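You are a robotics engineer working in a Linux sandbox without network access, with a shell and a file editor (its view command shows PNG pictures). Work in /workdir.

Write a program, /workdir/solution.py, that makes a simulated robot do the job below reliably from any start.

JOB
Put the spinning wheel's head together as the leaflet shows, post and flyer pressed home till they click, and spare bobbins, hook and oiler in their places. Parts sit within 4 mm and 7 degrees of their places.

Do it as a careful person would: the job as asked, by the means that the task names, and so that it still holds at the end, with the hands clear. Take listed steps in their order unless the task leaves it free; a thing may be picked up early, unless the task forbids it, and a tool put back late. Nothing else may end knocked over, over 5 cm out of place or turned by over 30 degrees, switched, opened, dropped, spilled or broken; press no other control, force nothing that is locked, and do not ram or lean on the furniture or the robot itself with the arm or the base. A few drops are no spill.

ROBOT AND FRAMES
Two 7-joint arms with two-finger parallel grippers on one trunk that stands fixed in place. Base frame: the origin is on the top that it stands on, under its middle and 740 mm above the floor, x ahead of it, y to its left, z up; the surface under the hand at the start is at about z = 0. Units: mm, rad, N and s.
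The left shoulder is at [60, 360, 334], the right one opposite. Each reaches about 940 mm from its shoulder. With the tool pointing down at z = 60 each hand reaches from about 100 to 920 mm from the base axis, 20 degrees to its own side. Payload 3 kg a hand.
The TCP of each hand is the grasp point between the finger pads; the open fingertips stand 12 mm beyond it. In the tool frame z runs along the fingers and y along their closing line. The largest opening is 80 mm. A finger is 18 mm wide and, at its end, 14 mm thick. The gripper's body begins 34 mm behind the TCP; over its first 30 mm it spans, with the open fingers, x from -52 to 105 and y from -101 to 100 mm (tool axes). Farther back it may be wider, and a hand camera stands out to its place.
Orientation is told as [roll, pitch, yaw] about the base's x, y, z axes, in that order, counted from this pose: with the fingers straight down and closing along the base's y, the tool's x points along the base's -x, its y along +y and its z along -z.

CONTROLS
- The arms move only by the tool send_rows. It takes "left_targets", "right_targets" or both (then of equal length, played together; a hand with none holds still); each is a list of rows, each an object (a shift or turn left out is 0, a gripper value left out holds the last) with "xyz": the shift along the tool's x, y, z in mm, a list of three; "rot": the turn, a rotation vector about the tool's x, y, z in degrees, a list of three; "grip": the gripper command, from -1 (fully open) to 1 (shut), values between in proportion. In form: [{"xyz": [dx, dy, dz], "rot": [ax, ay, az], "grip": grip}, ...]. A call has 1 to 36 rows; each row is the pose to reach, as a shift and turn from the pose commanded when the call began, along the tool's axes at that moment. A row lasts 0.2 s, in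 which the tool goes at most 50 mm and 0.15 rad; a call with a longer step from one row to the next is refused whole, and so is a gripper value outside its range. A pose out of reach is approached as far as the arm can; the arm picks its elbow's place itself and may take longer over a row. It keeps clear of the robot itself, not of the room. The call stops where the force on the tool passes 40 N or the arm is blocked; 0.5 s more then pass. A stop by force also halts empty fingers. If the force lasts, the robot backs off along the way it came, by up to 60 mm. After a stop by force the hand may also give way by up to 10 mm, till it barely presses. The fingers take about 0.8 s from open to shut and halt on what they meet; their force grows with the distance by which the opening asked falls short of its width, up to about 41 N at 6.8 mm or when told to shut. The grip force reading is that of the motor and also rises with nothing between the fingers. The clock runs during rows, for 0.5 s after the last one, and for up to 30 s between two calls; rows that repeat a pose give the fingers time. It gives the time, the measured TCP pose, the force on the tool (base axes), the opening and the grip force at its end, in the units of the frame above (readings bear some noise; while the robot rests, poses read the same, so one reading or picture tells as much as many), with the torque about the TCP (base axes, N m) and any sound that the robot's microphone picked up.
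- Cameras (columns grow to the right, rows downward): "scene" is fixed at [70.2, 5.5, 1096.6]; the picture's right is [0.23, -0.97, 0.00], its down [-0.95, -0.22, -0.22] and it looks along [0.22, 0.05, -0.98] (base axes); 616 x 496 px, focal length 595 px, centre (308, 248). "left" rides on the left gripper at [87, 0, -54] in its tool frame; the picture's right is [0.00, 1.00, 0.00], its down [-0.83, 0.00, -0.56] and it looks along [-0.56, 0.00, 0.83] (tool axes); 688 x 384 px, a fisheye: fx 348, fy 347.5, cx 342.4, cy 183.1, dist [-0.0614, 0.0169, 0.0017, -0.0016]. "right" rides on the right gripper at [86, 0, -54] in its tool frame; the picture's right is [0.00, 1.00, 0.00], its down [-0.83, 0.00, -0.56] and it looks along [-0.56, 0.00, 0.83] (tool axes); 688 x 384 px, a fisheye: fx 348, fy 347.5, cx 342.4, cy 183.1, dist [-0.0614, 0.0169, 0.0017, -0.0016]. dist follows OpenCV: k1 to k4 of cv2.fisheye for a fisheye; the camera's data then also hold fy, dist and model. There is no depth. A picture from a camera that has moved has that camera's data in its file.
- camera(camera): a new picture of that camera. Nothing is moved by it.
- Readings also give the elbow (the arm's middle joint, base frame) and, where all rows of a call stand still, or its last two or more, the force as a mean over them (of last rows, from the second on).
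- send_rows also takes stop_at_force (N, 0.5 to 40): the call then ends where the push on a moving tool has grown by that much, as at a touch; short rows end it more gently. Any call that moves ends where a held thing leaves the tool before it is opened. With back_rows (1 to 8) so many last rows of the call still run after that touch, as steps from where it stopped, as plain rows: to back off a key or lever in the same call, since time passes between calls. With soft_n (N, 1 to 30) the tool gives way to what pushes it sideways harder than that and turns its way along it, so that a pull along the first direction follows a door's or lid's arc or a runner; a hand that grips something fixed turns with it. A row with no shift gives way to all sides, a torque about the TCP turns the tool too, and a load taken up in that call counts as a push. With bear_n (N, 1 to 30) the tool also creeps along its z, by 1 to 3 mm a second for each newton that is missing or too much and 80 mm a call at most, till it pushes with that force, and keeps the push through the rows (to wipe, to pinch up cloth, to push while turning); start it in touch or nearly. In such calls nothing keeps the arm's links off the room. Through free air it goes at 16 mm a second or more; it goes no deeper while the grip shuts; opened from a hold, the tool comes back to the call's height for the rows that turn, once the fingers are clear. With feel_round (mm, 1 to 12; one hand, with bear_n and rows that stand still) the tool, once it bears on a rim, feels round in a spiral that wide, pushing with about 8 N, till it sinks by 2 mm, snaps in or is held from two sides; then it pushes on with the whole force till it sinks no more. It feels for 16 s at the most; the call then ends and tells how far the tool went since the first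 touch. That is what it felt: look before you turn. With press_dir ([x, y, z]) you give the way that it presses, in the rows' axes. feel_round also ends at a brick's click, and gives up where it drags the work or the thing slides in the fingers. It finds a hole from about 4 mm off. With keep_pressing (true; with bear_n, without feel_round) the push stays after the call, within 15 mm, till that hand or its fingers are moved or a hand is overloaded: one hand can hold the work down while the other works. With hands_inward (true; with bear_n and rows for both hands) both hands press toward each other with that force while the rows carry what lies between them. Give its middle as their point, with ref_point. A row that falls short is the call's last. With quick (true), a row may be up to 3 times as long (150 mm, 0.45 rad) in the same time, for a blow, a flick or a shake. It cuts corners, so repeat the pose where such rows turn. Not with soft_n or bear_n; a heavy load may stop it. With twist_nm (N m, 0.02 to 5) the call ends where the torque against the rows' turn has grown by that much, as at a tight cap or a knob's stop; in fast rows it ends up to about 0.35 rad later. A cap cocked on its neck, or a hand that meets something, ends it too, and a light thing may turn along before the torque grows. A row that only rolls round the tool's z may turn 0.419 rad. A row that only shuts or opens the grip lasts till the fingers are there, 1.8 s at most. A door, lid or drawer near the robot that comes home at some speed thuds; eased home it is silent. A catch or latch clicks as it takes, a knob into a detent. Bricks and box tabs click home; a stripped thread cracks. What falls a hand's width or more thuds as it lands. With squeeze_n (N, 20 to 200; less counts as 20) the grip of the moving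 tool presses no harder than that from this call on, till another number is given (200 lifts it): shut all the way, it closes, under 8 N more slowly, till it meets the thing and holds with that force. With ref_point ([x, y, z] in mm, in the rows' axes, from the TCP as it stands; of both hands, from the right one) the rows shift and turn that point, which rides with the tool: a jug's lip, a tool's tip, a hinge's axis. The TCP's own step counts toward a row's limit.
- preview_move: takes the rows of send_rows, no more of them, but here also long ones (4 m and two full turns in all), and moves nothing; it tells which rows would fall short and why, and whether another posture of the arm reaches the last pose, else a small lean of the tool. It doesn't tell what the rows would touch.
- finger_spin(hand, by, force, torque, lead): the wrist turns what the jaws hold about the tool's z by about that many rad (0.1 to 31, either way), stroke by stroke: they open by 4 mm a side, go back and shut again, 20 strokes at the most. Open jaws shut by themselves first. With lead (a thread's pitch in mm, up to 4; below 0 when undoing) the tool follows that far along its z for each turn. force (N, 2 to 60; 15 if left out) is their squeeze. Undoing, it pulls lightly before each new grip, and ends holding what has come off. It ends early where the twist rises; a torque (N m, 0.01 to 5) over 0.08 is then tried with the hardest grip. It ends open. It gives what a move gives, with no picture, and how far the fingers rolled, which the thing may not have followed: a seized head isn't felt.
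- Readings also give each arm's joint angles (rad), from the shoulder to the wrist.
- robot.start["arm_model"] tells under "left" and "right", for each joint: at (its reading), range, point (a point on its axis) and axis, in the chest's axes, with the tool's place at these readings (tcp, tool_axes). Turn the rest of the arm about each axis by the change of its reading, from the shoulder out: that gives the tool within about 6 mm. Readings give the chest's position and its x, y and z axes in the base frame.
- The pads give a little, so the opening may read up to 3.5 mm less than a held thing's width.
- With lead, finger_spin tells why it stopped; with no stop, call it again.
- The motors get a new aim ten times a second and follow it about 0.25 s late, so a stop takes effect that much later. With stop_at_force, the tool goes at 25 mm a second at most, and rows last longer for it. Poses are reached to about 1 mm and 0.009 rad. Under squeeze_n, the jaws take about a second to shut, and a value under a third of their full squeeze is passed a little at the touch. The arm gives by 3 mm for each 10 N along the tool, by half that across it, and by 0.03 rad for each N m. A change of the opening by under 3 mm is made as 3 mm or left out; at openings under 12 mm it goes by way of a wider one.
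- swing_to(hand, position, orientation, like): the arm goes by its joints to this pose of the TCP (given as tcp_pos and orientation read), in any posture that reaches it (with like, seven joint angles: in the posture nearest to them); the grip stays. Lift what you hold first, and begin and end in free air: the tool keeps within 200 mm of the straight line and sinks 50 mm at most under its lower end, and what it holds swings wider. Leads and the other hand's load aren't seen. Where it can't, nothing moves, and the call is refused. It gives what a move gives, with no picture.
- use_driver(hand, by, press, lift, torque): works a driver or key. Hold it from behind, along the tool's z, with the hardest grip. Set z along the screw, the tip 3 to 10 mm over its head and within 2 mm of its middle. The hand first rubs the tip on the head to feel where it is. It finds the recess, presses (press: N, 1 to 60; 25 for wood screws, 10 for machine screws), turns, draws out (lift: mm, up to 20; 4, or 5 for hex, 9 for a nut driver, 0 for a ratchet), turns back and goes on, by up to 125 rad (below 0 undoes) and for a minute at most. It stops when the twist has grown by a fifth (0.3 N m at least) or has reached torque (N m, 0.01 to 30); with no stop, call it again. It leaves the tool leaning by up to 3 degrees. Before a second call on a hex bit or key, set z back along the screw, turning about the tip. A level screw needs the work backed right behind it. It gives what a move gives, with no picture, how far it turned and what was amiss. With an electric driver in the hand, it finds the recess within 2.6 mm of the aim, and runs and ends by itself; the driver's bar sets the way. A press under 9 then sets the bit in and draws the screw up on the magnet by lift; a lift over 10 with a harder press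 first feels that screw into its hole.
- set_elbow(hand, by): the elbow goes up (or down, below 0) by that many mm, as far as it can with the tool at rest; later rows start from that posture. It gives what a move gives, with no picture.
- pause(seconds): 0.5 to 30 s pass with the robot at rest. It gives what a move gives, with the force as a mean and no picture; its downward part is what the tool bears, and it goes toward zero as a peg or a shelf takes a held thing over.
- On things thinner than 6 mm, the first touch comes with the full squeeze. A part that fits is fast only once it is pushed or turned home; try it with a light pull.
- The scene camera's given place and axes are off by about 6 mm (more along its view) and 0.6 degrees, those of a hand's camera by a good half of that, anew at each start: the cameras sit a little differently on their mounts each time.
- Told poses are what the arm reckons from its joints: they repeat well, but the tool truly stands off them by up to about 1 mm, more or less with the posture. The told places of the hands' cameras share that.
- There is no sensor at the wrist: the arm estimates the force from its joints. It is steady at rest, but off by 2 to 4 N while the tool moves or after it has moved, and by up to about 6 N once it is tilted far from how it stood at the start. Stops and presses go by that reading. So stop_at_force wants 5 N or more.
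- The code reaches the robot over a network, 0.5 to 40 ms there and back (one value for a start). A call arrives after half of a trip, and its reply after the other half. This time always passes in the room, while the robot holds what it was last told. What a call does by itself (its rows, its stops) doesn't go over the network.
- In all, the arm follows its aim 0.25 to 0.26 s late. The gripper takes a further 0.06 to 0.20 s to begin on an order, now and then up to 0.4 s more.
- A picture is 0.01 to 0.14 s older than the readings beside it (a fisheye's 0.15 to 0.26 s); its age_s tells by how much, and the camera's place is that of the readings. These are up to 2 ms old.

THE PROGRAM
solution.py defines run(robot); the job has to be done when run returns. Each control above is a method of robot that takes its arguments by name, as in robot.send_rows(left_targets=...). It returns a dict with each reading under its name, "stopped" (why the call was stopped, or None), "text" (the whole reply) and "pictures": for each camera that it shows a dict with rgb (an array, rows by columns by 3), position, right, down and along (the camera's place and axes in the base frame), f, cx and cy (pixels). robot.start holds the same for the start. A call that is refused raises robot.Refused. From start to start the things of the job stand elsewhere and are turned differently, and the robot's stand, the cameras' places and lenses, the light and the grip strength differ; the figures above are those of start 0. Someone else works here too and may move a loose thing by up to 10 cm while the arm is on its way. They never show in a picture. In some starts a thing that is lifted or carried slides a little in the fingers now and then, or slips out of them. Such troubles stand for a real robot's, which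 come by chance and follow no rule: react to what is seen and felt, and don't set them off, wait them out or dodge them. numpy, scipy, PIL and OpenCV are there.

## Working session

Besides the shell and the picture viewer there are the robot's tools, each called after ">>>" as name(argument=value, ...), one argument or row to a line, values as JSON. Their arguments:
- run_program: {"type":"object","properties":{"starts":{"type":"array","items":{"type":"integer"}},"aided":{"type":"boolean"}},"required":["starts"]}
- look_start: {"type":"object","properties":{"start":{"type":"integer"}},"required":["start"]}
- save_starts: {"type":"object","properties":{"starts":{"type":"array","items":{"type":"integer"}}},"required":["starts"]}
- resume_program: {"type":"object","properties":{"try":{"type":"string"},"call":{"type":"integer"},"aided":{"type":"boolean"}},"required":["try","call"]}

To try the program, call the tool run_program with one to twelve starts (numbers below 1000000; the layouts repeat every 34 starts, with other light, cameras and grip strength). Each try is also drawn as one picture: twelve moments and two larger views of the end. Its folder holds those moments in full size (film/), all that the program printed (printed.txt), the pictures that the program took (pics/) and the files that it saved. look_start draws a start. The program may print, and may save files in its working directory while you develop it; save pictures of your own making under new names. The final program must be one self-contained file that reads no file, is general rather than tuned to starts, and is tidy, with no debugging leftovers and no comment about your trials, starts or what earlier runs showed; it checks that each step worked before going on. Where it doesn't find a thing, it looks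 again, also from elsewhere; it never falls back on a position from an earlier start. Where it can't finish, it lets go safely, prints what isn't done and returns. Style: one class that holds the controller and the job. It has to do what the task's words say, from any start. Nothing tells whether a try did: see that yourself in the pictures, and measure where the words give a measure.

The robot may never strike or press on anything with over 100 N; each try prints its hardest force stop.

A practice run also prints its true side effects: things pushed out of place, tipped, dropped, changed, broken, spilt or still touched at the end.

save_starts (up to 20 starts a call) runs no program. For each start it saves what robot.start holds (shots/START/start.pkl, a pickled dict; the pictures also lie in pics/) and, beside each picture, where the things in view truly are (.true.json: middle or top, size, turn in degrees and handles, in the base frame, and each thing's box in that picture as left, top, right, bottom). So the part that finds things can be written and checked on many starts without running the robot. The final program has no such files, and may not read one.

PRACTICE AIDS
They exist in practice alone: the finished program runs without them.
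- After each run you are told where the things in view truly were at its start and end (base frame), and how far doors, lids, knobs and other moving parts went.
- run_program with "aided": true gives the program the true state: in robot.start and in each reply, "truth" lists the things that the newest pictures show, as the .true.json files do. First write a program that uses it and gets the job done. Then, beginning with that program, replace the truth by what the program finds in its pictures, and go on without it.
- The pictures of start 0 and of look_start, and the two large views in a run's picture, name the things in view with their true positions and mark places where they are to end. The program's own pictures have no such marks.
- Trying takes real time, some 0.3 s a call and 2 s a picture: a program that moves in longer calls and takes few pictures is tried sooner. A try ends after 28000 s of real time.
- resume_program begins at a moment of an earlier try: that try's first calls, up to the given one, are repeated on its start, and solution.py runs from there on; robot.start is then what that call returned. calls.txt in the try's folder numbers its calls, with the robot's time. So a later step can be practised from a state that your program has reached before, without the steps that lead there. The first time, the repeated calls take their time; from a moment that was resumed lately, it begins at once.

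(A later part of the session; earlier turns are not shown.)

```bash
cd /workdir/my; cat src/5_job.py src/6_see.py
```

```text
# ---------------------------------------------------------------- the job

MOUNT_SIGMA = np.array([3, 3, 3, 0.006, 0.006, 0.006])
TOOL_SIGMA = np.array([0.4, 0.4, 0.4, 0.0008, 0.0008, 0.0008])
TABLE = (0, 755), (-1000, 1200)
NEAREST_WALL, NEAREST_END = 670, 440
HAND_LIMITS = -100, 930
SWEEP = (('left', 700, 180), ('left', 350, 180), ('left', 100, 0), ('left', 520, 0),
         ('right', -420, 180), ('right', -60, 180), ('right', -250, 0))
SEEN, SURE = 0.3, 0.3
TRIES, LAST_RESORT = 10, 3
LEAD_IN = 28.0
FALLS = 0, 1, 7, 14
PROBES = [[(0, 0)], [(0, 0)], 1.3 * ANY_ROLL[::4, :2, 0], 2.6 * ANY_ROLL[::2, :2, 0]]
NUDGES = 0, 0, 2.6, -2.6, 0, -4.5, 4.5, 1.5
RESTING = np.array([0.35, -0.5, -1.2, 2.05, -0.5, 1.4, -0.8])
TIGHTEST_ELBOW = 3.0

# A station is a path of tool poses, with the arm's posture at each of them.
Station = namedtuple('Station', 'arm path joints cost index')


class Setback(Exception):
    """A step did not work."""


class NoPlan(Setback):
    """A step could not be planned."""


class Slip(Exception):
    """A part has left the fingers."""


class Job:
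    def __init__(self, robot):
        self.robot = robot
        self.random = np.random.default_rng(0)
        self.mount = {camera: np.eye(4) for camera in HANDS + ('scene',)}
        self.table_tint = {}
        self.at = {}
        self.on = {}
        self.clicked = False
        self.setbacks = 0
        self.spindle_in_doubt = False
        self.lost_at = np.array([350.0, 0, 0])
        self.taken_from = {}
        self.keep_out = []
        self.top = TABLE
        self.room = surroundings(NEAREST_WALL, -NEAREST_END, NEAREST_END)
        self.first_at = {}
        self.arms = {}
        for hand in HANDS:
            model = robot.start['arm_model'][hand]
            low, high = np.array(model['range']).T
            high[3] = min(high[3], TIGHTEST_ELBOW)
            self.arms[hand] = SimpleNamespace(
                hand=hand, sign=JOINT_SIGN[hand], low=low, high=high, shoulder=np.add(model['point'][0], robot.start['chest position']),
                aim=None, load=None, hold=None, grip=None, way_out=[], watching=False, slipped=False)
        self.note(robot.start)

    # ------------------------------------------------------------ the controls

    def note(self, reply):
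        """Take over the readings of a reply."""
        self.reply = reply
        self.clicked |= any(sound in str(reply.get('heard')) for sound in ('snap', 'click'))
        for hand, arm in self.arms.items():
            arm.tool = shift(*reply[hand + '_tcp_pos'])
            arm.tool[:3, :3] = Rotation.from_euler('xyz', reply[hand + '_orientation']).as_matrix() @ POINTING_DOWN
            arm.joints = np.array(reply[hand + '_joint angles'])
            arm.width = reply[hand + '_gripper_width']
            arm.force = np.array(reply.get(hand + '_mean force', reply[hand + '_wrist_force']))
            if arm.aim is None:
                arm.aim = arm.tool
        for arm in self.arms.values():
            dropped = f'({arm.hand} hand): the held thing left' in str(reply.get('stopped'))
            if arm.load and (dropped or arm.width < max(arm.hold.width - 6, 0.4 * arm.hold.width)):
                name, arm.load, arm.slipped, self.lost_at = arm.load, None, True, spot(arm.tool)
                for each in self.arms.values():
                    each.aim = each.tool
                raise Slip(f'the {name} slipped out of the fingers')

    def other(self, arm):
        return self.arms[HANDS[arm.hand == 'left']]

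    def free_arms(self):
        return [arm for arm in self.arms.values() if not arm.load]

    def send(self, arm, poses, step=30.0, **options):
        """Run the tool along straight lines through the poses; tell why it stopped early, if it did."""
        poses = subdivide([arm.aim] + list(poses), step, 7.0)
        for i in range(0, len(poses), 35):
            changes = [untwist(inverse(arm.aim) @ T) for T in poses[i:i + 35]]
            rows = [{'xyz': c[:3].tolist(), 'rot': np.degrees(c[3:]).tolist()} for c in changes + changes[-1:]]
            self.note(self.robot.send_rows(**{arm.hand + '_targets': rows}, **options))
            arm.aim = poses[i:i + 35][-1]
            if self.reply['stopped'] or np.linalg.norm(spot(arm.aim) - spot(arm.tool)) > 16:
                arm.aim = arm.tool
                return self.reply['stopped'] or 'fell short'
        return None

    def jaws(self, arm, width, **options):
        self.note(self.robot.send_rows(**{arm.hand + '_targets': [{'grip': 1 - width / 40}] * 2}, **options))

    def swing(self, arm, joints, halvings=2):
        """Go to a posture by the joints, and tell whether the arm got there; a refused swing is tried in halves."""
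        tool = link_poses(arm, joints)[0, 6]
        try:
            self.note(self.robot.swing_to(
                hand=arm.hand, position=spot(tool).tolist(), like=joints.tolist(),
                orientation=Rotation.from_matrix(tool[:3, :3] @ POINTING_DOWN).as_euler('xyz').tolist()))
        except self.robot.Refused:
            if not halvings:
                raise NoPlan(f'the {arm.hand} arm cannot swing there') from None
            return self.swing(arm, (arm.joints + joints) / 2, halvings - 1) and self.swing(arm, joints, halvings - 1)
        arm.aim = arm.tool
        return not self.reply['stopped'] and np.linalg.norm(spot(tool) - spot(arm.tool)) < 8

    # ------------------------------------------------------------ keeping clear

    def obstacles(self, without=(), more=(), table=True):
        things = [(T, MODELS[name].solids) for name, T in self.at.items() if name not in without]
        return pack([(np.eye(4), STAND + [TABLE_TOP] * table + self.room + self.keep_out), *things, *more])

    def tool_balls(self, width, load=None, grip=None):
        """Balls in the tool's frame that cover the hand and what it holds."""
        balls = [HAND_BALLS, finger_balls(width)]
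        if load:
            held = fill(MODELS[load].solids, 9)
            balls.append(np.c_[carry(grip, held[:, :3]), held[:, 3]])
        return np.vstack(balls)

    def hull(self, arm, links, extra=np.zeros((0, 4))):
        """Coarse balls of a whole arm with its hand: centres for each posture, and radii."""
        hand = np.vstack([HAND_HULL, extra])
        return np.concatenate([arm_balls(arm.hand, links), carry(links[:, 6], hand[:, :3])], 1), np.r_[ARM_BALLS[:, 4], hand[:, 3]]

    def arm_gaps(self, arm, links, solids, partner=None, extra=np.zeros((0, 4))):
        """Least gap of an arm's links to the things, to itself and to the other arm in the postures `partner`."""
        centres, radii = self.hull(arm, links, extra)
        link = np.r_[ARM_LINK, np.full(len(radii) - len(ARM_LINK), 7)]
        moving, upper, lower, wrist = (link > 1) & (link < 7), link < 3, link > 3, (link > 4) & (link < 7)
        gaps = np.minimum(clearance(solids, centres[:, moving], radii[moving]),
                          ball_gaps(centres[:, upper], radii[upper], centres[:, lower], radii[lower]) - 20)
        hand = np.vstack([HAND_BALLS[::2], finger_balls(30)[::7]])
        gaps = np.minimum(gaps, clearance(TRUNK, carry(links[:, 6], hand[:, :3]), hand[:, 3], 62) - max(22 - 7 * self.setbacks, 0))
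        gaps = np.minimum(gaps, clearance(TRUNK, centres[:, wrist], radii[wrist], 52) - 12)
        rear, ceiling = HAND_LIMITS
        gaps = np.minimum(gaps, np.minimum(centres[:, link == 7, 0] - rear, ceiling - centres[:, link == 7, 2]).min(1))
        forearm = (link == 4) & (np.r_[ARM_BALLS[:, 3], np.zeros(len(radii) - len(ARM_LINK))] < -100)
        gaps = np.minimum(gaps, 15 + ball_gaps(centres[:, forearm], radii[forearm], centres[:, link == 7], radii[link == 7]))
        if partner is not None:
            for others in self.hull(self.other(arm), link_poses(self.other(arm), partner))[0]:
                gaps = np.minimum(gaps, ball_gaps(centres, radii, others[None], radii[:len(others)]) - 27)
        return gaps

    def screen(self, arm, paths, costs, balls, solids, margin):
        """The costs of tool paths (n, k, 4, 4): endless where the hand would touch something or cannot reach."""
        costs = np.array(costs, float)
        for k in reversed(range(paths.shape[1])):
            live = np.flatnonzero(np.isfinite(costs))
            gap = clearance(solids, carry(paths[live, k], balls[:, :3]), balls[:, 3], margin + 10)
            costs[live] += np.where(gap > margin, 3 / paths.shape[1] * (1 - (gap - margin) / 10) ** 2, np.inf)
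        for k in {0, paths.shape[1] - 1}:
            live = np.flatnonzero(np.isfinite(costs))
            q, room = postures(arm, paths[live, k], 36)
            costs[live] += 0.15 * np.where(room > 0.04, strain(arm, q), np.inf).min(1)
        return costs

    def stations(self, arm, paths, costs, balls, solids, margin=2.0, partner=RESTING):
        """The clear and reachable ones among tool paths, the best first; after setbacks the order is shaken up."""
        costs = self.screen(arm, paths, costs, balls, solids, margin) + 0.7 * self.setbacks * self.random.random(len(paths))
        live, middle, rated = np.flatnonzero(np.isfinite(costs)), (2 * paths.shape[1]) // 3, []
        q, room = postures(arm, paths[live, middle])
        awkward = np.where(room > 0.06, strain(arm, q), np.inf)
        for _ in range(4 if len(paths) > 100 else 8):
            rows = np.flatnonzero(np.isfinite(awkward).any(1))
            if not len(rows):
                break
            index = np.argmin(awkward[rows], 1)
            trial = q[rows, index]
            gap = self.arm_gaps(arm, link_poses(arm, trial), solids, partner)
            rating = (costs[live[rows]] + awkward[rows, index] + 2 * (1 - gap / 40) ** 2
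                      + 0.2 * apart(trial, arm.joints))
            rated += [(rating[i], live[rows[i]], trial[i]) for i in np.flatnonzero(gap > 7)]
            awkward[rows] = np.where(np.abs(q[rows] - trial[:, None]).max(-1) < 0.3, np.inf, awkward[rows])
        done = []
        for cost, i, trial in sorted(rated, key=lambda r: r[0])[:30]:
            if all(i != k or (len(paths) < 8 and apart(trial, q) > 0.35) for k, q in done):
                joints = self.run_through(arm, paths[i], middle, trial, solids, partner)
                if joints is not None:
                    done.append((i, trial))
                    yield Station(arm, paths[i], joints, cost, i)

    def run_through(self, arm, path, middle, joints, solids, partner):
        """The postures in which an arm runs clear along a path, by way of the given one at its middle pose; or None."""
        for q in (relax(arm, joints), joints):
            legs = {middle: q[None]}
            for k in (*range(middle + 1, len(path)), *range(middle - 1, -1, -1)):
                last = k + np.sign(middle - k)
                legs[k] = follow(arm, legs[last][-1], subdivide(path[[last, k]], 25))
                if legs[k] is None:
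                    break
            else:
                if self.at_ease(arm, np.vstack(list(legs.values())), solids, partner):
                    return np.array([legs[k][-1] for k in range(len(path))])
        return None

    def at_ease(self, arm, way, solids, partner):
        """Whether postures keep off the joints' limits, off those in which the arm locks, and off the things."""
        links = link_poses(arm, way)
        return (np.minimum(way - arm.low, arm.high - way).min() > 0.04 and np.linalg.svd(jacobian(arm, links))[1].min() > 30
                and self.arm_gaps(arm, links, solids, partner).min() > 5)

    def passage(self, arm, ends, care):
        """A function that tells how far the way between two postures is clear; it asks for less room near a route's ends."""
        other, balls = self.other(arm), self.tool_balls(arm.width, arm.load, arm.grip)
        solids = self.obstacles(more=[(other.tool @ other.grip, MODELS[other.load].solids)] if other.load else [])
        extra = balls[len(HAND_BALLS) + len(finger_balls(0)):][::6] + (0, 0, 0, 8)

        def measure(joints):
            links = link_poses(arm, joints)
            centres = carry(links[:, 6], balls[:, :3])
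            return np.c_[clearance(solids, centres, balls[:, 3]), self.arm_gaps(arm, links, solids, other.joints, extra),
                         (centres[..., 2] - balls[:, 3]).min(1)], spot(links[:, 6])

        end_gaps, end_tips = measure(ends)

        def advance(a, b):
            marks = carry(link_poses(arm, np.linspace(a, b, 7))[:, 6], [(0, 0, -250), (110, 100, 0), (-110, -100, 0)])
            line = np.linspace(a, b, int(np.linalg.norm(np.diff(marks, axis=0), axis=-1).sum(0).max() / 16) + 3)
            for i in range(1, len(line), 12):
                gaps, tips = measure(line[i:i + 12])
                away = np.linalg.norm(tips[:, None] - end_tips, axis=-1)[..., None]
                needed = (end_gaps - (2, 2, 10) + care * away * (0.15, 0.05, 0.25)).min(1)
                clear = (gaps > np.minimum(needed, (12, 6, 20) + care * np.array((16, 12, 110)))).all(1)
                if not clear.all():
                    return line[i + np.argmin(clear) - 1]
            return b

        return advance

    def route(self, arm, goal):
        """Postures that lead clear of everything toward the goal, and whether they get there; a tree of them is grown from either end."""
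        ends = np.array([arm.joints, goal])
        trees = [[[end]] for end in ends]
        for trial in range(400 * min(1 + self.setbacks, 4)):
            if trial in range(0, 400, 100):
                advance = self.passage(arm, ends, 1 - trial / 350)
                if advance(arm.joints, goal) is goal:
                    return [goal], True
            side = trial % 2 if trial < 40 else int(self.random.random() * sum(map(len, trees)) < len(trees[0]))
            if trial < 8 or self.random.random() < 0.6:
                some = [trees[side][i] for i in self.random.integers(1 if trial < 8 else len(trees[side]), size=3)]
                chain = max(some, key=lambda chain: apart(chain[-1], chain[0]))
                tool, stray = link_poses(arm, chain[-1])[0, 6], min(trial // 2 / 6, 1) * self.random.normal(0, (50, 50, 50, 0.2, 0.2, 0.3))
                way = follow(arm, chain[-1], subdivide([tool, shift(z=150 if trial < 8 else 60) @ tool @ twist(stray)], 80, 20))
                target = chain[-1] if way is None else way[-1] + self.random.normal(0, 0.04 * (trial > 8), 7)
            else:
                target = self.random.dirichlet((1, 1, 0.4)) @ [*ends, RESTING] + self.random.normal(0, 0.2 + trial % 400 / 500, 7)
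                target[1] -= 0.3
                chain = min(trees[side], key=lambda chain: apart(chain[-1], target) + 0.2 * len(chain))
            target = np.clip(target, arm.low + 0.06, arm.high - 0.06)
            node = advance(chain[-1], target)
            if apart(node, chain[-1]) > 0.06:
                chain = chain + [node if node is target else 0.8 * node + 0.2 * chain[-1]]
                trees[side].append(chain)
                for other in sorted(trees[1 - side], key=lambda other: apart(other[-1], node) - self.random.random())[:2]:
                    if advance(chain[-1], other[-1]) is other[-1]:
                        return shortened((chain + other[::-1])[::1 - 2 * side], advance), True
        return shortened(min(trees[0], key=lambda chain: apart(chain[-1], goal)), advance), False

    def travel(self, arm, way):
        """Swing through postures, in pieces that each keep the tool near a straight line."""
        for goal in way:
            start, arm.watching = arm.joints, False
            for count in range(1, 9):
                tips = spot(link_poses(arm, np.linspace(start, goal, 4 * count + 1))[:, 6])
                pieces = np.array([tips[4 * i:4 * i + 5] for i in range(count)])
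                chords = np.linspace(pieces[:, 0], pieces[:, 4], 5, axis=1)
                sinks = pieces[:, [0, 4], 2].min(1) - pieces[..., 2].min(1)
                if np.linalg.norm(pieces - chords, axis=-1).max() < 110 and sinks.max() < 30:
                    break
            stages = np.linspace(start, goal, count + 1)
            for before, joints in zip(stages, stages[1:]):
                if not self.swing(arm, joints):
                    self.swing(arm, before)
                    raise Setback(f'the {arm.hand} arm was stopped on its way')

    def park(self, arm):
        """Take an arm as near to its resting posture as it can get; tell whether it got there."""
        way, arrives = self.route(arm, RESTING) if np.abs(arm.joints - RESTING).max() > 0.25 else ([], True)
        self.travel(arm, way)
        return arrives

    def make_room(self, arm):
        """Park an arm; where the other one bars its way, the two give way in turn."""
        for _ in range(3):
            if self.park(arm):
                return
            self.park(self.other(arm))

    def go(self, station, beside=False):
        """Bring an arm to the start of a station; the other arm makes room unless it works beside it."""
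        arm, other = station.arm, self.other(station.arm)
        if not beside:
            way = np.vstack([np.linspace(arm.joints, station.joints[0], 8), station.joints])
            if ball_gaps(*self.hull(arm, link_poses(arm, way)), *self.hull(other, link_poses(other, other.joints))).min() < 90:
                self.make_room(other)
        way, arrives = self.route(arm, station.joints[0])
        if not arrives and not beside and np.abs(other.joints - RESTING).max() > 0.25:
            self.make_room(other)
            way, arrives = self.route(arm, station.joints[0])
        try:
            self.travel(arm, way if arrives else [])
        except NoPlan:
            return False
        return arrives

    def reach(self, stations, beside=False, width=None):
        """Go to the first of the stations that there is a way to, with the jaws at a width."""
        for station in islice(stations, 4):
            if width is not None and abs(station.arm.width - width) > 3:
                self.jaws(station.arm, width)
            if self.go(station, beside):
                return station
        raise NoPlan('there is no clear way there')
    # ------------------------------------------------------------ seeing

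    def snap(self, camera):
        """Take a picture, and keep with it how the hands stood."""
        view = read_picture(self.robot.camera(camera=camera)['pictures'][camera])
        view.camera, view.tint = camera, tints(view.rgb)
        if camera not in self.table_tint:
            self.table_tint[camera] = table_tint(view.rgb)
        if camera in HANDS:
            self.arms[camera].tool = view.told @ inverse(CAMERA_MOUNT)
        view.tools = {hand: arm.tool for hand, arm in self.arms.items()}
        view.holds = {hand: (arm.width, arm.load, arm.grip) for hand, arm in self.arms.items()}
        view.links = {hand: link_poses(arm, arm.joints) for hand, arm in self.arms.items()}
        return view

    def bodies(self, view, without=()):
        """The solids that may hide something in a view, in lists with their poses."""
        placed = [(np.eye(4), STAND)] + [(T, MODELS[name].solids) for name, T in self.at.items() if name not in without]
        for hand, (width, load, grip) in view.holds.items():
            if 'fingers' not in without:
                placed.append((view.tools[hand], HAND_BODY + finger_solids(width + 1)))
            if load and load not in without:
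                placed.append((view.tools[hand] @ grip, MODELS[load].solids))
            if hand != view.camera:
                placed.append((view.tools[hand], CAMERA_BODY))
                placed += [(shift(*c), [rod(-r, r, r, 'robot')]) for c, r in zip(arm_balls(hand, view.links[hand])[0], ARM_BALLS[:, 4])]
        return placed

    def viewpoints(self, arms, points, distance, without=(), unlike=(), facing=None, partner=RESTING, beside=None):
        """Stations from which a hand's camera sees the points, from another side than the views `unlike`."""
        middle = points.mean(0)
        sides = [Z] + [spot(turn(Z, a + e) @ turn(Y, e), Z) for e in (20, 38, 56, 72) for a in range(0, 360, 30)]
        eyes = np.array([frame(middle + d * side, -side, X + 0.01 * Y) @ turn(Z, roll) @ turn(X, -3)
                         for d in (distance, 1.3 * distance) for side in sides for roll in range(0, 360, 45)])
        tools = eyes @ inverse(CAMERA_MOUNT)
        lean = angle(tools[:, :3, 2], -Z)
        eyes, tools, lean = eyes[lean < 62], tools[lean < 62], lean[lean < 62]
        sight = spot(eyes) - middle
        costs = (lean / 60) ** 2 + 3 * (np.linalg.norm(sight, axis=1) / distance - 1)
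        costs += (angle(sight, Z) / 49 if facing is None else angle(sight, facing) / 30) ** 2
        for view in unlike:
            costs += 3 * np.maximum(1 - angle(sight, spot(view.told) - middle) / 45, 0)
            costs += 1.5 * np.maximum(1 - angle(tools[:, :3, 0], view.tools['left' if view.camera == 'scene' else view.camera][:3, 0]) / 100, 0)
        seen = carry(inverse(eyes), points)
        across, down = (np.degrees(np.arctan2(seen[..., i], seen[..., 2])) for i in (0, 1))
        costs += 8 * np.mean((np.abs(across) > 48) | (down < -26) | (down > 15), 1)
        covers = self.obstacles(without, [(beside.tool, HAND_BODY + CAMERA_BODY + finger_solids(beside.width))] if beside else [])
        places, index = np.unique(spot(eyes).round(), axis=0, return_inverse=True)
        costs += 8 * np.array([hidden(covers, eye, points, 6).mean() for eye in places])[index.ravel()]
        return merge(*(self.stations(arm, tools[:, None], costs, self.tool_balls(arm.width, arm.load, arm.grip),
                                     self.obstacles(), 25, partner) for arm in arms), key=lambda station: station.cost)

    def eye(self, view):
        return view.told @ self.mount[view.camera]

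    def traced(self, view, eye, model, T, blockers, spacing=1.5):
        """The visible outline of a model at a pose: points in the camera's axes, pixels, normals, runs, weights."""
        to_camera = inverse(eye) @ T
        origin = spot(inverse(to_camera))
        middle = np.mean([s.pose[:3, 3] for s in model.solids], 0)
        line = outline(model, origin, spacing * np.linalg.norm(origin - middle) / view.focal[0])
        seen = carry(to_camera, line.points)
        pixels, normals = drawn(view, seen, line.outward @ to_camera[:3, :3].T, line.along @ to_camera[:3, :3].T)
        keep = in_picture(view, pixels) & (seen[:, 2] > 10)
        cores = [s._replace(half=s.half - 0.3 * s.fillet) for s in model.solids]
        keep[keep] = ~hidden(pack([(np.eye(4), cores)]), origin, line.points[keep], 2.5)
        keep[keep] = ~hidden(blockers, eye[:3, 3], carry(T, line.points[keep]), 2.5)
        return SimpleNamespace(points=line.points[keep], seen=seen[keep], pixels=pixels[keep], normals=normals[keep],
                               outward=line.outward[keep], along=line.along[keep], run=line.run[keep], weight=line.weight[keep])

    def fit(self, items, views, reaches=(5, 3, 2, 1.5), calibrate=False):
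        """Move the items until their outlines lie on the edges in the views, and tell in each how well they do."""
        cameras = sorted({view.camera for view in views}) if calibrate else []
        holders = [item.hand for item in items if item.hand]
        sigma = [item.sigma for item in items] + [MOUNT_SIGMA] * len(cameras)
        sigma += [TOOL_SIGMA * (len(views) > 1 and view.camera not in holders) * (1 + len(holders)) for view in views]
        sigma = np.maximum(np.concatenate(sigma), 1e-6)
        state = np.zeros(len(sigma))
        state[6 * len(items):6 * (len(items) + len(cameras))] = np.ravel([untwist(self.mount[c]) for c in cameras])
        starts = [item.pose for item in items]
        for reach in reaches:
            rows, misses, weights, owners = [], [], [], []
            self.dbg = []  #DBG
            for v, view in enumerate(views):
                wobble = 6 * (len(items) + len(cameras) + v)
                for i, item in enumerate(items):
                    rides = item.hand == view.camera
                    eye = self.eye(view) @ (np.eye(4) if rides else twist(state[wobble:wobble + 6]))
                    holder = view.tools[item.hand] if item.hand else np.eye(4)
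                    line = self.traced(view, eye, item.model, holder @ item.pose, pack(self.bodies(view, item.names)))
                    if len(line.run) < 8:
                        continue
                    miss, clear = nearest_edges(view, line.pixels, line.normals, line.run, reach)
                    slope = np.stack([np.sum((project(view, line.seen + 0.1 * a) - line.pixels) * line.normals, 1)
                                      for a in (X, Y, Z)], 1) / 0.1
                    J = np.zeros((len(miss), len(state)))
                    to_axes = inverse(holder @ item.axes) @ eye
                    push = slope @ to_axes[:3, :3].T
                    J[:, 6 * i:6 * i + 6] = np.c_[push, np.cross(carry(to_axes, line.seen), push)]
                    by_camera = -np.c_[slope, np.cross(line.seen, slope)]
                    if not rides:
                        J[:, wobble:wobble + 6] = by_camera
                    if calibrate:
                        k = 6 * (len(items) + cameras.index(view.camera))
                        J[:, k:k + 6] = by_camera
                    rows.append(J)
                    misses.append(miss)
                    nearness = 1 if item.focus is None else 2 / (1 + np.sum((line.points - item.focus) ** 2, 1) / 30 ** 2)
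                    weights.append(np.c_[line.weight * nearness, clear])
                    owners.append(np.full((len(miss), 2), (i, v)))
                    self.dbg.append((v, i, line, miss, clear, slope))  #DBG
            if not rows:
                for item in items:
                    item.support = item.count = item.evidence = 0
                return
            J, miss, weight, owner = (np.concatenate(a) for a in (rows, misses, weights, owners))
            change = np.zeros(len(state))
            for scale in (0.8 * reach, 0.5 * reach, 0.35 * reach, 0.3 * reach):
                w = 0.25 * weight.prod(1) / (1 + ((miss - J @ change) / scale) ** 2) ** 2
                normal = (J.T * w) @ J + np.diag(sigma ** -2)
                change = np.linalg.solve(normal, (J.T * w) @ miss - state / sigma ** 2)
            state += change
            for i, item in enumerate(items):
                item.pose = item.axes @ twist(state[6 * i:6 * i + 6]) @ inverse(item.axes) @ starts[i]
            for c, camera in enumerate(cameras):
                self.mount[camera] = twist(state[6 * (len(items) + c):][:6])
        on_edge = weight.prod(1) * (np.abs(miss - J @ change) < 1.0)
        for i, item in enumerate(items):
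            mine = owner[:, 0] == i
            hits, counts = (np.bincount(owner[mine, 1], values[mine], len(views)) for values in (on_edge, weight[:, 0]))
            item.count, item.support, item.evidence = counts.sum(), hits.sum() / max(counts.sum(), 1), np.mean((hits + 15) / (counts + 30))
```

```bash
cd /workdir/my; cat src/6_tfind.py
```

```text
    # ------------------------------------------------------------ finding

    def group(self, name):
        return [name] + [part for part, (carrier, _) in self.on.items() if carrier == name]

    def model_of(self, name, parts=None):
        """The model of a thing with all that it carries, or with some of those parts."""
        parts = self.group(name)[1:] if parts is None else parts
        return combined([(np.eye(4), MODELS[name])] + [(self.on[part][1], MODELS[part]) for part in parts])

    def move(self, name, pose):
        """Note a new pose of a thing, and with it those of the parts that it carries."""
        self.at[name] = pose
        self.at.update({part: pose @ self.on[part][1] for part in self.group(name)[1:]})

    def forget(self, name):
        for thing in self.group(name):
            self.at.pop(thing, None)

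    def points_of(self, name):
        return carry(self.at[name], fill(MODELS[name].solids, 30)[:, :3])

    def overhead(self, views, masks, grid, stuff, z):
        """For each view a map of how much the spots at a height look like a stuff, and one of how well it shows them."""
        maps = []
        for view, mask in zip(views, masks):
            points = (spot(inverse(self.eye(view)), (0, 0, z)) + grid @ self.eye(view)[:2, :3]).astype(np.float32)
            pixels = project(view, points)
            tint = sample(np.dstack([view.tint - self.table_tint[view.camera], mask.astype(np.float32)]), pixels)
            weight = in_picture(view, pixels) * (1 - tint[..., 2]) * view.focal[0] ** 2 / np.sum(points ** 2, -1)
            maps.append((likeness(tint[..., :2], stuff), np.minimum(weight, 0.7)))
        return np.float32(maps).swapaxes(0, 1)

    def matches(self, name, views, area, level, without):
        """Where in an area the colours in the views best match a thing that rests at a level: scores, rests and poses."""
        def within_and_beside(like, weight):
            """Maps of how much a spot speaks for a match that covers it, and against one beside it; unseen spots speak against."""
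            total = weight.sum(0) + 0.08
            return np.sum(like * weight, 0) / total, ((np.sum(np.sqrt(like) * weight, 0) + 0.06) / total) ** 2

        model = self.model_of(name)
        size = np.ptp(fill(model.solids, 9)[:, :3], axis=0).max() + 18
        cell = float(np.clip(size / 30, 3, 8))
        grid, found = chart(area, cell), []
        if not grid.size:
            return found
        masks = [silhouettes(view, self.eye(view), self.bodies(view, without) + [(np.eye(4), self.keep_out)]) for view in views]
        for tilt, roll in RESTS[name]:
            rest = resting(model, tilt, roll)
            layers = template(model, rest, cell)
            maps = [within_and_beside(*self.overhead(views, masks, grid, stuff, level + z)) for stuff, z, _, _ in layers]
            is_round = tilt % 180 == 0 and all(s.round for s in model.solids)
            for yaw in (0,) if is_round else range(0, 360, 6 if size > 200 else 12):
                score = 0
                for (_, _, points, weights), pair in zip(layers, maps):
                    cells = np.rint(points @ turn(Z, yaw)[:2, :2].T / cell).astype(int)
                    span = np.abs(cells).max()
                    kernel = np.zeros((2 * span + 1,) * 2, np.float32)
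                    np.add.at(kernel, tuple((cells + span).T), weights)
                    for like, half in zip(pair, (kernel.clip(min=0), kernel.clip(max=0))):
                        score = score + cv2.filter2D(like, -1, half, borderType=cv2.BORDER_CONSTANT)
                peaks = np.argwhere((score == cv2.dilate(score, np.ones((9, 9)))) & (score > 0.1))
                found += [(score[i, k], (tilt, roll, level), shift(*grid[i, k], level) @ turn(Z, yaw) @ rest) for i, k in peaks]
        return found

    def guesses(self, name, views, area):
        """Likely poses of a thing, each with its score and with whether it is raised: once work is under way, a part may lie on the base or a board."""
        group, model = self.group(name), self.model_of(name)
        inner = fill(model.solids, 9)[:, :3]
        size = np.ptp(inner, axis=0).max() + 18
        tops = [top for top in TOPS if top in self.first_at and name in PARTS]
        found = self.matches(name, views, area, 0, group)
        for top in tops:
            near = np.array([np.clip(span, *limits) for span, limits in zip(around(self.points_of(top), size / 2), area)])
            found += [match for share in (0.5, 1) for match in self.matches(name, views, near, share * TOPS[top], group + tops)]
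        ground = pack([(self.at[top], MODELS[top].solids) for top in tops])
        known, kept = self.obstacles(group if name in PARTS else self.at), []
        for score, rest, T in sorted(found, key=lambda match: -match[0])[:900]:
            raised = rest[2] > 0 or distances(ground, carry(T, inner)).min(initial=0) < 0
            rivals = [np.linalg.norm(carry(T, inner) - points, axis=1).max() for _, kind, points, _ in kept if kind == (rest, raised)]
            if len(rivals) < (3 if raised else 6) and min(rivals, default=size) > 0.45 * size:
                pose = settled(model, T, ground) if raised else T
                rise = spot(pose, middle_of(model))[2] - spot(T, middle_of(model))[2]
                on_table = all(low + 15 < v < high - 15 for v, (low, high) in zip(spot(pose, middle_of(model)), self.top))
                if on_table and -0.8 * rest[2] <= rise < 14 and distances(known, carry(pose, inner)).min() > -3:
                    kept.append((score, (rest, raised), carry(T, inner), pose))
        return [(score, pose, raised) for score, (_, raised), _, pose in kept if score > 0.5 * kept[0][0]]

    def colouring(self, item):
        """From 0 to 1, how well the colours in its views agree with those of a match."""
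        own, likes = pack([(item.pose, item.model.solids)]), [0.0]
        for view, solid in product(item.views, item.model.solids):
            eye, balls = self.eye(view), fill([solid], 4)
            points = carry(item.pose, balls[:, :3])
            points += balls[:, 3:] * unit(spot(eye) - points)
            pixels = project(view, carry(inverse(eye), points))
            shown = in_picture(view, pixels) & ~hidden(own, spot(eye), points, 3) & ~hidden(pack(self.bodies(view, item.names)), spot(eye), points)
            likes += list(likeness(sample(view.tint, pixels[shown]) - self.table_tint[view.camera], solid.stuff))
        return np.mean(likes)

    def rated(self, name, views, score, pose, raised):
        """A guess, moved onto the edges in some views and rated by how well it lies on them."""
        model = self.model_of(name)
        middle = spot(pose, middle_of(model))
        item = sought(self.group(name), model, pose, (8, 8, 2 * raised, 3 * raised, 3 * raised, 8), shift(*middle))
        item.guess, item.score, item.raised, item.views = pose, score, raised, self.showing(middle, views)
        blur = 6 * item.views[-1].focal[0] / np.linalg.norm(spot(item.views[-1].told) - middle) * (1 if name in PARTS else 2)
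        self.fit([item], item.views, np.geomspace(max(blur, 3), 1.8, 5))
        item.rating = np.sqrt(score) * item.support * item.count / (item.count + 25) * (1 - 0.1 * raised)
        return item

    def polished(self, name, item):
        """The best match from a few more guesses about one; an outline easily sticks to the wrong side of a thin rod."""
        for _ in range(12):
            if item.support < 0.7:
                jolt = item.axes @ shift(*self.random.normal(0, 4, 2)) @ turn(Z, self.random.normal(0, 4)) @ inverse(item.axes)
                item = max(item, self.rated(name, item.views, item.score, jolt @ item.guess, item.raised), key=lambda item: item.rating)
        return item

    def find(self, name, views, area=None, expected=()):
        """The poses in which some views may show a thing with what it carries, as matched items, the best first."""
        guesses = self.guesses(name, views, area or self.top)
        guesses += [(score, T @ roll, raised) for score, T, raised in guesses[:3] for roll in ANY_ROLL[2:12:2] if name == 'post' and abs(T[2, 2]) > 0.9]
        guesses += [(max(guesses[0][0] if guesses else 0, 0.35), pose, raised) for pose, raised in expected]
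        items = sorted((self.rated(name, views, *guess) for guess in guesses), key=lambda item: -item.rating)
        if name in PARTS and items and items[0].support < 0.7:
            items[:3] = [self.polished(name, item) for item in items[:3]]
        fair = sorted((item for item in items if item.rating > 0.12), key=lambda item: -item.rating)
        ties = sum(item.rating > 0.82 * fair[0].rating for item in fair)
        return sorted(fair[:ties], key=lambda item: -item.rating * (self.colouring(item) + 0.1)) + fair[ties:]

    def glimpse(self, name, views):
        """Note the best match for a thing, if there is a fair one."""
        for item in self.find(name, views)[:1]:
            if item.rating > 0.15:
                self.move(name, item.pose)
        return name in self.at

    def showing(self, point, views):
        """The three views that show a point largest."""
        def size(view):
            seen = spot(inverse(self.eye(view)), point)
            return in_picture(view, project(view, seen), 10) * view.focal[0] / np.linalg.norm(seen)
        return sorted(views, key=size)[-3:]

    def calibrate(self, views):
        """Match the large things and the cameras' places on their mounts together."""
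        names = [*TOPS, 'red bobbin', 'green bobbin']
        items = [sought([name], MODELS[name], self.at[name], (15, 15, 0, 0, 0, 3), shift(*spot(self.at[name]))) for name in names]
        self.fit(items, views, (12, 8, 5, 3, 2, 1.5), calibrate=True)
        for name, item in zip(TOPS, items):
            self.move(name, item.pose)

    def map_table(self, views):
        """Find how far the table reaches, with the wall behind it, and fence off the leaflets and whatever else is not of this job."""
        cell, self.keep_out = 10, []
        grid = chart(TABLE, cell)
        masks = [silhouettes(view, self.eye(view), self.bodies(view)) for view in views]
        like, weight = self.overhead(views, masks, grid, 'table', 0)
        bare = np.max(like * (weight > 0.05), 0) > 0.5
        depths = np.max(ndimage.binary_opening(bare, np.ones((5, 3))) * grid[..., 0], 0)
        sides = grid[0, depths > 0, 1]
        wall = max(np.percentile(depths[depths > 0], 90), NEAREST_WALL)
        self.top = (0, wall), (sides.min(), sides.max() + cell)
        self.room = surroundings(wall, *self.top[1])
        other = ~bare & (weight.max(0) > 0.1) & (grid[..., 0] < wall - cell)
        other &= (grid[..., 1] > sides.min()) & (grid[..., 1] < sides.max() - 30)
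        paper = np.max(self.overhead(views, masks, grid, 'paper', 0)[0] * (weight > 0.05), 0) > 0.5
        sheets, count = ndimage.label(ndimage.binary_opening(ndimage.binary_closing(other & paper, np.ones((3, 3))), np.ones((3, 3))))
        for label in range(1, count + 1):
            sheet = sheets == label
            columns = np.flatnonzero(sheet.any(0))
            x, y = grid[np.argmax(sheet[:, columns], 0), columns].T
            if len(columns) > 15 and np.median(x) > 350:
                slope, offset = theilslopes(x, y)[:2]
                ends = np.array([(offset + slope * v - cell, v, 0) for v in y[np.abs(x - offset - slope * y) < 2 * cell][[0, -1]]])
                self.keep_out += easel(frame(ends.mean(0), Z, (1, -slope, 0)), np.linalg.norm(ends[1] - ends[0]) + 3 * cell)
        things = self.obstacles(table=False)
        other &= distances(things, np.c_[grid.reshape(-1, 2), np.full(other.size, 10)]).min(1).reshape(other.shape) > 15
        blobs, _ = ndimage.label(ndimage.uniform_filter((other & (grid[..., 0] > 100)).astype(float), 8) > 0.72)
        for label in np.flatnonzero(np.bincount(blobs.ravel()) > 75)[1:]:
            middle, (length, width), yaw = cv2.minAreaRect(grid[blobs == label])
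            self.keep_out.append(slab(length + 70, width + 70, 105, 'other', at=shift(*middle) @ turn(Z, yaw)))
        self.dbg_map = bare, other, paper  #DBG

    def sweep(self, offset):
        """Views from high above all along the table, from places that are shifted by an offset."""
        views = []
        for hand, y, roll in SWEEP:
            arm = self.arms[hand]
            options = [(ahead, up, more) for ahead in (0, 40, 80) for up in (0, 50) for more in (0, 20, -20)]
            tools = np.array([frame(np.add((330 + ahead, y, 470 + up), offset), -Z, Y) @ turn(Z, roll + more)
                              for ahead, up, more in options]) @ inverse(CAMERA_MOUNT)
            costs = np.abs(options) @ (1 / 40, 1 / 50, 1 / 10)
            with suppress(Setback):
                if not arm.load:
                    self.reach(self.stations(arm, tools[:, None], costs, self.tool_balls(arm.width), self.obstacles(), 20))
                    views.append(self.snap(hand))
        return views + [self.snap('scene')]

    def look(self, points, distance, unlike=(), arms=None, without=()):
        """A view of some points from a free hand."""
        return self.snap(self.reach(self.viewpoints(arms or self.free_arms(), points, distance, without, unlike)).arm.hand)

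    def survey(self):
        """Find all things, and learn how the cameras sit."""
        self.on = {part: (board, T) for board, seats in SEATS.items() for part, T in seats.items()}
        self.keep_out = [box((0, 800), (-2000, 2000), (0, 170), 'other'), box((470, 800), (-2000, 2000), (0, 280), 'other')]
        views, unknown = [], self.keep_out
        for offset in (0, 0, 0), (50, 120, 0), (-40, -120, 0):
            self.keep_out = unknown
            views += self.sweep(offset)
            self.keep_out = []
            if all([name in self.at or self.glimpse(name, views) for name in TOPS]):
                break
        else:
            raise Setback('the base or a board is not to be seen')
        self.calibrate(views)
        self.map_table(views)
        loose = [name for name in PARTS if name not in self.on]
        for name in loose:
            self.glimpse(name, views)
        for hand, board in (('right', 'bobbin board'), ('left', 'spindle board')):
            close = []
            for name in ('base', board, 'base'):
                with suppress(Setback):
                    close.append(self.look(self.points_of(name), 250, close, [self.arms[hand]], self.group(name)))
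            views += close
        self.calibrate(views)
        self.map_table(views)
        for name in loose:
            with suppress(Setback):
                self.locate(name, views)

    def inspect(self, name, item, views):
        """Look at a match from close by, from up to three sides; give the best match there, and add the views to the others."""
        close = []
        for count in range(3):
            self.move(name, item.pose)
            points = self.points_of(name)
            with suppress(Setback):
                close.append(self.look(points, 200 if name in PARTS else 300, close, without=self.group(name)))
            self.forget(name)
            if close:
                item = next(iter(self.find(name, close, around(points, 30), [(item.pose, item.raised)])), None)
            if not item or (count and not 0.6 * SURE < item.rating < SURE) or (item.rating > 1.4 * SURE and not item.raised):
                break
        views += close
        return item

    def search(self, name, views, last, expected):
        """The pose of a thing, made sure of from close by; go on to further views, first about its last place, until it is found."""
        tried, best = [], None
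        for attempt in range(5):
            if attempt > 2:
                views += self.sweep(self.random.uniform((-120, -130, -90), (60, 130, 0)))
            elif attempt or not views:
                with suppress(Setback):
                    views.append(self.look(last * (1, 1, 0) + (110 + 50 * attempt) * np.array([X, Y, -X, -Y]), 330 + 50 * attempt, views[-2:]))
            for item in self.find(name, views, None, expected) if views else ():
                middle = spot(item.pose, middle_of(item.model))
                if all(np.linalg.norm(middle - other) > 25 for other in tried) and (item.rating > 0.2 or attempt > 1):
                    tried.append(middle)
                    item = self.inspect(name, item, views)
                    if item and (not best or item.rating > best.rating):
                        best = item
                    if (best and best.rating > SURE) or len(tried) > 2 * attempt + 1:
                        break
            if best and best.rating > SURE - 0.025 * attempt:
                return best.pose
        raise Setback(f'the {name} is not to be found')

    def locate(self, name, views=()):
        """Find a thing anew. A part may be where it was, where it was taken from, or on its way in."""
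        before = self.at.get(name)
        last = self.lost_at if before is None else spot(before)
        expected = [] if views else [(T, name in PARTS) for T in (before, self.taken_from.get(name)) if T is not None]
        if name in PARTS and not views and np.linalg.norm(last - spot(self.at['base'], mouth(name))) < 170:
            expected += [(self.place_of(name) @ short_of(name, mm), True) for mm in np.arange(0, PARTS[name].entry if name in ON_AXLE else 1, 10)]
        self.on.pop(name, None)
        self.forget(name)
        try:
            self.move(name, self.search(name, list(views), last, expected))
        finally:
            if name in TOPS and name not in self.at:
                self.move(name, before)
```

```bash
cd /workdir/my; cat src/7_handle.py
```

```text
    # ------------------------------------------------------------ planning

    def place_of(self, name):
        return self.at['base'] @ PLACES[name]

    def tilt_costs(self, tools):
        tilt = angle(tools[:, :3, 2], -Z)
        return np.where(tilt < 100, (tilt / 70) ** 2, np.inf)

    def pick_paths(self, name, hold, poses):
        """For each pose of a part the tool's paths to it and their costs; the fourth pose of a path grips it."""
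        turns = PARTS[name].turns
        turns = np.vstack([turns, FLIP @ turns]) if name in REVERSIBLE else turns
        tools = (poses[:, None] @ turns @ (hold.pose if hold.askew is None else hold.askew)).reshape(-1, 4, 4)
        return np.stack([tools @ shift(z=-back) for back in (55, 35, 15, 0)] + [shift(z=45) @ tools], 1), self.tilt_costs(tools)

    def pick_stations(self, arm, name, hold):
        return self.stations(arm, *self.pick_paths(name, hold, self.at[name][None]), self.tool_balls(opening(hold)), self.obstacles(), 0.3)

    def place_stations(self, arm, name, hold):
        """Stations from which a part can be put in its place; at the fifth pose of their paths it is let go."""
        places = self.place_of(name) @ PARTS[name].turns
        tools = [places @ short_of(name, mm) @ hold.pose for mm in np.linspace(PARTS[name].entry + LEAD_IN, hold.early, 5)]
        paths = np.stack(tools + [tools[-1] @ shift(z=-away) for away in (20, 50)], 1)
        solids = self.obstacles([name, *ahead_of(name)], [(self.place_of(part), MODELS[part].solids) for part in ahead_of(name)])
        return self.stations(arm, paths, self.tilt_costs(paths[:, 0]), self.tool_balls(hold.width + 8), solids, 0.3)

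    def push_stations(self, arm, face, way, without, partner=RESTING, margin=3):
        """Stations from which shut fingertips push the middle of a face `way` mm along its z."""
        tips = np.vstack([ANY_ROLL @ turn(Y, side * tilt) @ shift(9 * side, 0, -12) for tilt in (10, 30, 50, 70, 85) for side in (1, -1)])
        paths = np.stack([shift(z=45) @ face @ shift(z=-20) @ tips] + [face @ shift(z=z) @ tips for z in np.linspace(-20, way, 4)], 1)
        return self.stations(arm, paths, 0.3 * self.tilt_costs(paths[:, 0]), self.tool_balls(0), self.obstacles(without), margin, partner)

    def whorl_stations(self, arm, partner=RESTING):
        """Stations from which a hand pushes the spindle home and keeps it there."""
        out = max(-spot(inverse(self.place_of('spindle')) @ self.at['spindle'])[2], 0)
        return self.push_stations(arm, self.place_of('spindle') @ shift(z=-WHORL - out), out, ['spindle'], partner)

    def backings(self, station):
        """Stations from which the other hand backs the spindle while a part is threaded on from this one."""
        return self.whorl_stations(self.other(station.arm), station.joints[[0, 4, 6]])

    def may_go_unbacked(self, name):
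        return name != 'flyer' and self.setbacks >= LAST_RESORT

    def placings(self, name, grasps):
        """For grasps (cost, arm, hold), the ways to put a part in its place, the best first."""
        def crossing(arm):
            return 3 * max(-self.at['base'][1, 0] * np.sign(arm.shoulder[1]), 0) if name in THREADED else 0

        way_in = np.array([self.place_of(name) @ short_of(name, mm) for mm in np.linspace(0, PARTS[name].entry + LEAD_IN, 8)])
        balls = fill(MODELS[name].solids, 9)
        if clearance(self.obstacles([name, *self.group('base')]), carry(way_in, balls[:, :3]), balls[:, 3]).min() < 1:
            return
        found = [(cost + station.cost + crossing(arm), hold, station) for cost, arm, hold in grasps if hold.early is not None
                 for station in islice(self.place_stations(arm, name, hold), 6 if name in THREADED else 3)]
        unbacked = []
        for _, hold, station in sorted(found, key=lambda way: way[0])[:48]:
            if name not in THREADED or next(self.backings(station), None):
                yield hold, station
            elif self.may_go_unbacked(name):
                unbacked.append((hold, station))
        yield from unbacked

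    def grasps(self, name):
        """The hands and holds that can take a part, each with its cost."""
        picks = [(next(self.pick_stations(arm, name, hold), None), hold) for arm in self.arms.values() for hold in PARTS[name].holds]
        return [(pick.cost + hold.cost, pick.arm, hold) for pick, hold in picks if pick]

    def fitting_grasps(self, name):
        """The hands and holds with which a part can be put in its place, wherever it lies now."""
        for hold in PARTS[name].holds:
            for arm in self.arms.values():
                for _, station in islice(self.placings(name, [(0, arm, hold)]), 1):
                    yield hold.cost + station.cost, arm, hold

    def free_poses(self, name, fall):
        """Some poses with room about them in which to let a part go, on the bare table, the base or a board; without a fall, steady ones."""
        others = self.obstacles([name], table=False)
        (_, wall), (right, left) = self.top
        grid = chart(((120, min(wall - 100, 640)), (max(right + 100, -600), min(left - 100, 650))), 20).reshape(-1, 2)
        grid = np.c_[grid, np.zeros(len(grid))]
        grid = grid[distances(others, grid + 15 * Z).min(1) > 45]
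        spots = list(grid[self.random.permutation(len(grid))[:60]])
        spots += [spot(self.at[carrier], point) for carrier, points in CLEARINGS.items() if carrier in self.at for point in 3 * points]
        poses, balls = [], fill(MODELS[name].solids)
        for tilt, roll in sorted({*RESTS[name], (0, 0)}) if fall == FALLS[-1] else RESTS[name]:
            if fall or tilt in STEADY.get(name, (tilt,)):
                rest = resting(MODELS[name], tilt, roll)
                poses += [shift(*point) @ turn(Z, self.random.uniform(0, 360)) @ rest for point in spots]
        poses = np.array(poses)
        return shift(z=fall) @ poses[clearance(others, carry(shift(z=14) @ poses, balls[:, :3]), balls[:, 3]) > 12]

    def detour(self, name, grasps, wanted, fall, clear_of=None):
        """A grasp and a resting pose by way of which a part can be taken anew with one of the wanted grasps."""
        if not grasps:
            raise NoPlan(f'no hand can take the {name}')
        poses, solids, before = self.free_poses(name, fall), self.obstacles([name]), self.at.get(name)
        if clear_of is not None:
            poses = poses[np.linalg.norm(spot(poses) - clear_of, axis=1) > 200]
        grasps = [(cost, arm, hold._replace(askew=None), hold) for cost, arm, hold in sorted(grasps, key=lambda grasp: grasp[0])[:12]]

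        def costs(cost, arm, hold, *_):
            paths, tilts = self.pick_paths(name, hold, poses)
            return cost + self.screen(arm, paths[:, [0, 3]], tilts, self.tool_balls(opening(hold)), solids, 0.3).reshape(len(poses), -1).min(1)

        def best(options, table, i):
            for k in np.argsort(table[:, i])[:3]:
                if np.isfinite(table[k, i]) and next(self.pick_stations(options[k][1], name, options[k][2]), None):
                    return options[k]

        put, get = (np.array([costs(*grasp) for grasp in options]).reshape(-1, len(poses)) for options in (grasps, wanted))
        total = put.min(0) + (get.min(0) if wanted else 0) - 0.3 * np.log1p(np.isfinite(get).sum(0))
        try:
            for i in np.argsort(total)[:min(np.isfinite(total).sum(), 30)]:
                self.at[name] = poses[i]
                grasp = best(grasps, put, i)
                if grasp and (not wanted or best(wanted, get, i)):
                    return grasp[1], grasp[3], poses[i]
        finally:
            self.forget(name)
            if before is not None:
                self.at[name] = before
        raise NoPlan(f'there is nowhere to set the {name} down')

    def better_base(self, name, grasps):
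        """A pose near by to which the base can slide, and in which a part can be put in its place."""
        def awkward(T):
            return max(np.linalg.norm(spot(T) - spot(self.first_at['base'])).round(), 40), -distances(TRUNK, spot(T @ PLACES[name])[None]).min()

        now, balls = self.at['base'], fill(MODELS['base'].solids, 9)
        others = self.obstacles(self.group('base'), table=False)
        snug = min(clearance(others, carry(now[None], balls[:, :3]), balls[:, 3])[0] - 1, 6)
        poses = [shift(*way) @ self.first_at['base'] @ turn(Z, yaw) for far in (20, 40, 65, 90) for yaw in (0, 11, -11, 22, -22)
                 for way in far * ANY_ROLL[::3, :3, 0]]
        try:
            for T in sorted(poses, key=awkward):
                slide = np.array([between(now, T, share) for share in (0.25, 0.5, 0.75, 1)])
                if clearance(others, carry(slide, balls[:, :3]), balls[:, 3]).min() > snug:
                    self.move('base', T)
                    if any(self.placings(name, grasps) if grasps else self.fitting_grasps(name)):
                        return T
        finally:
            self.move('base', now)
        raise NoPlan(f'no hand can bring the {name} to its place')

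    def blockers(self, name):
        """The loose parts close to a part, each with the grasps that the part would allow without it."""
        for other in PARTS:
            if other in self.at and other != name and other not in self.group('base'):
                if np.linalg.norm(spot(self.at[other]) - spot(self.at[name])) < 170:
                    pose = self.at.pop(other)
                    grasps = self.grasps(name)
                    self.at[other] = pose
                    yield other, grasps

    def finger_room(self, name):
        """A measure of how much room there is to grip a part."""
        solids, room = self.obstacles(), 1e-9
        for hold in PARTS[name].holds:
            (paths, costs), balls = self.pick_paths(name, hold, self.at[name][None]), self.tool_balls(opening(hold))[::2]
            room += np.exp(clearance(solids, carry(paths[np.isfinite(costs), 3], balls[:, :3]), balls[:, 3], 4) / 2).sum()
        return np.log(room)

    def pushes(self, thing, name):
        """Pushes on a thing that make room about a part: for each its gain, the thing, the face pushed, how far, and the pose after it."""
        now, before, balls = self.at[thing], self.finger_room(name), fill(MODELS[thing].solids)
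        own, others = pack([(now, MODELS[thing].solids)]), self.obstacles(self.group(thing), table=False)
        points, middle, found = carry(now, balls[:, :3]), spot(now, middle_of(MODELS[thing])), []
        snug = min(clearance(others, points[None], balls[:, 3])[0], 0) - 1
        for _ in range(150 if thing == name else 50):
            way, far = turn(Z, self.random.uniform(0, 360))[:3, 0], self.random.uniform(20, 60 if thing == name else 40)
            line = self.random.choice(points) - np.arange(330)[:, None] * way
            touch = line[distances(own, line).min(1) < 1][-1]
            lever = (touch - middle) * (1, 1, 0)
            spin = np.degrees(far * np.cross(lever, way)[2] / (points[:, :2].var(0).sum() + lever @ lever))
            slide = np.array([shift(*touch + share * far * way) @ turn(Z, share * spin) @ shift(*-touch) @ now for share in (0.3, 0.65, 1)])
            if clearance(others, carry(slide, balls[:, :3]), balls[:, 3]).min() > snug:
                self.move(thing, slide[-1])
                astray = np.linalg.norm(spot(slide[-1]) - spot(self.first_at[thing])) if thing in TOPS else 0
                gain = self.finger_room(name) - before - max(astray - 40, 0) / 5
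                self.move(thing, now)
                found.append((gain, thing, frame(touch, way, Z) @ shift(*self.random.uniform((0, -8), (7, 8))), far, slide[-1]))
        return [push for push in found if push[0] > 0]
```

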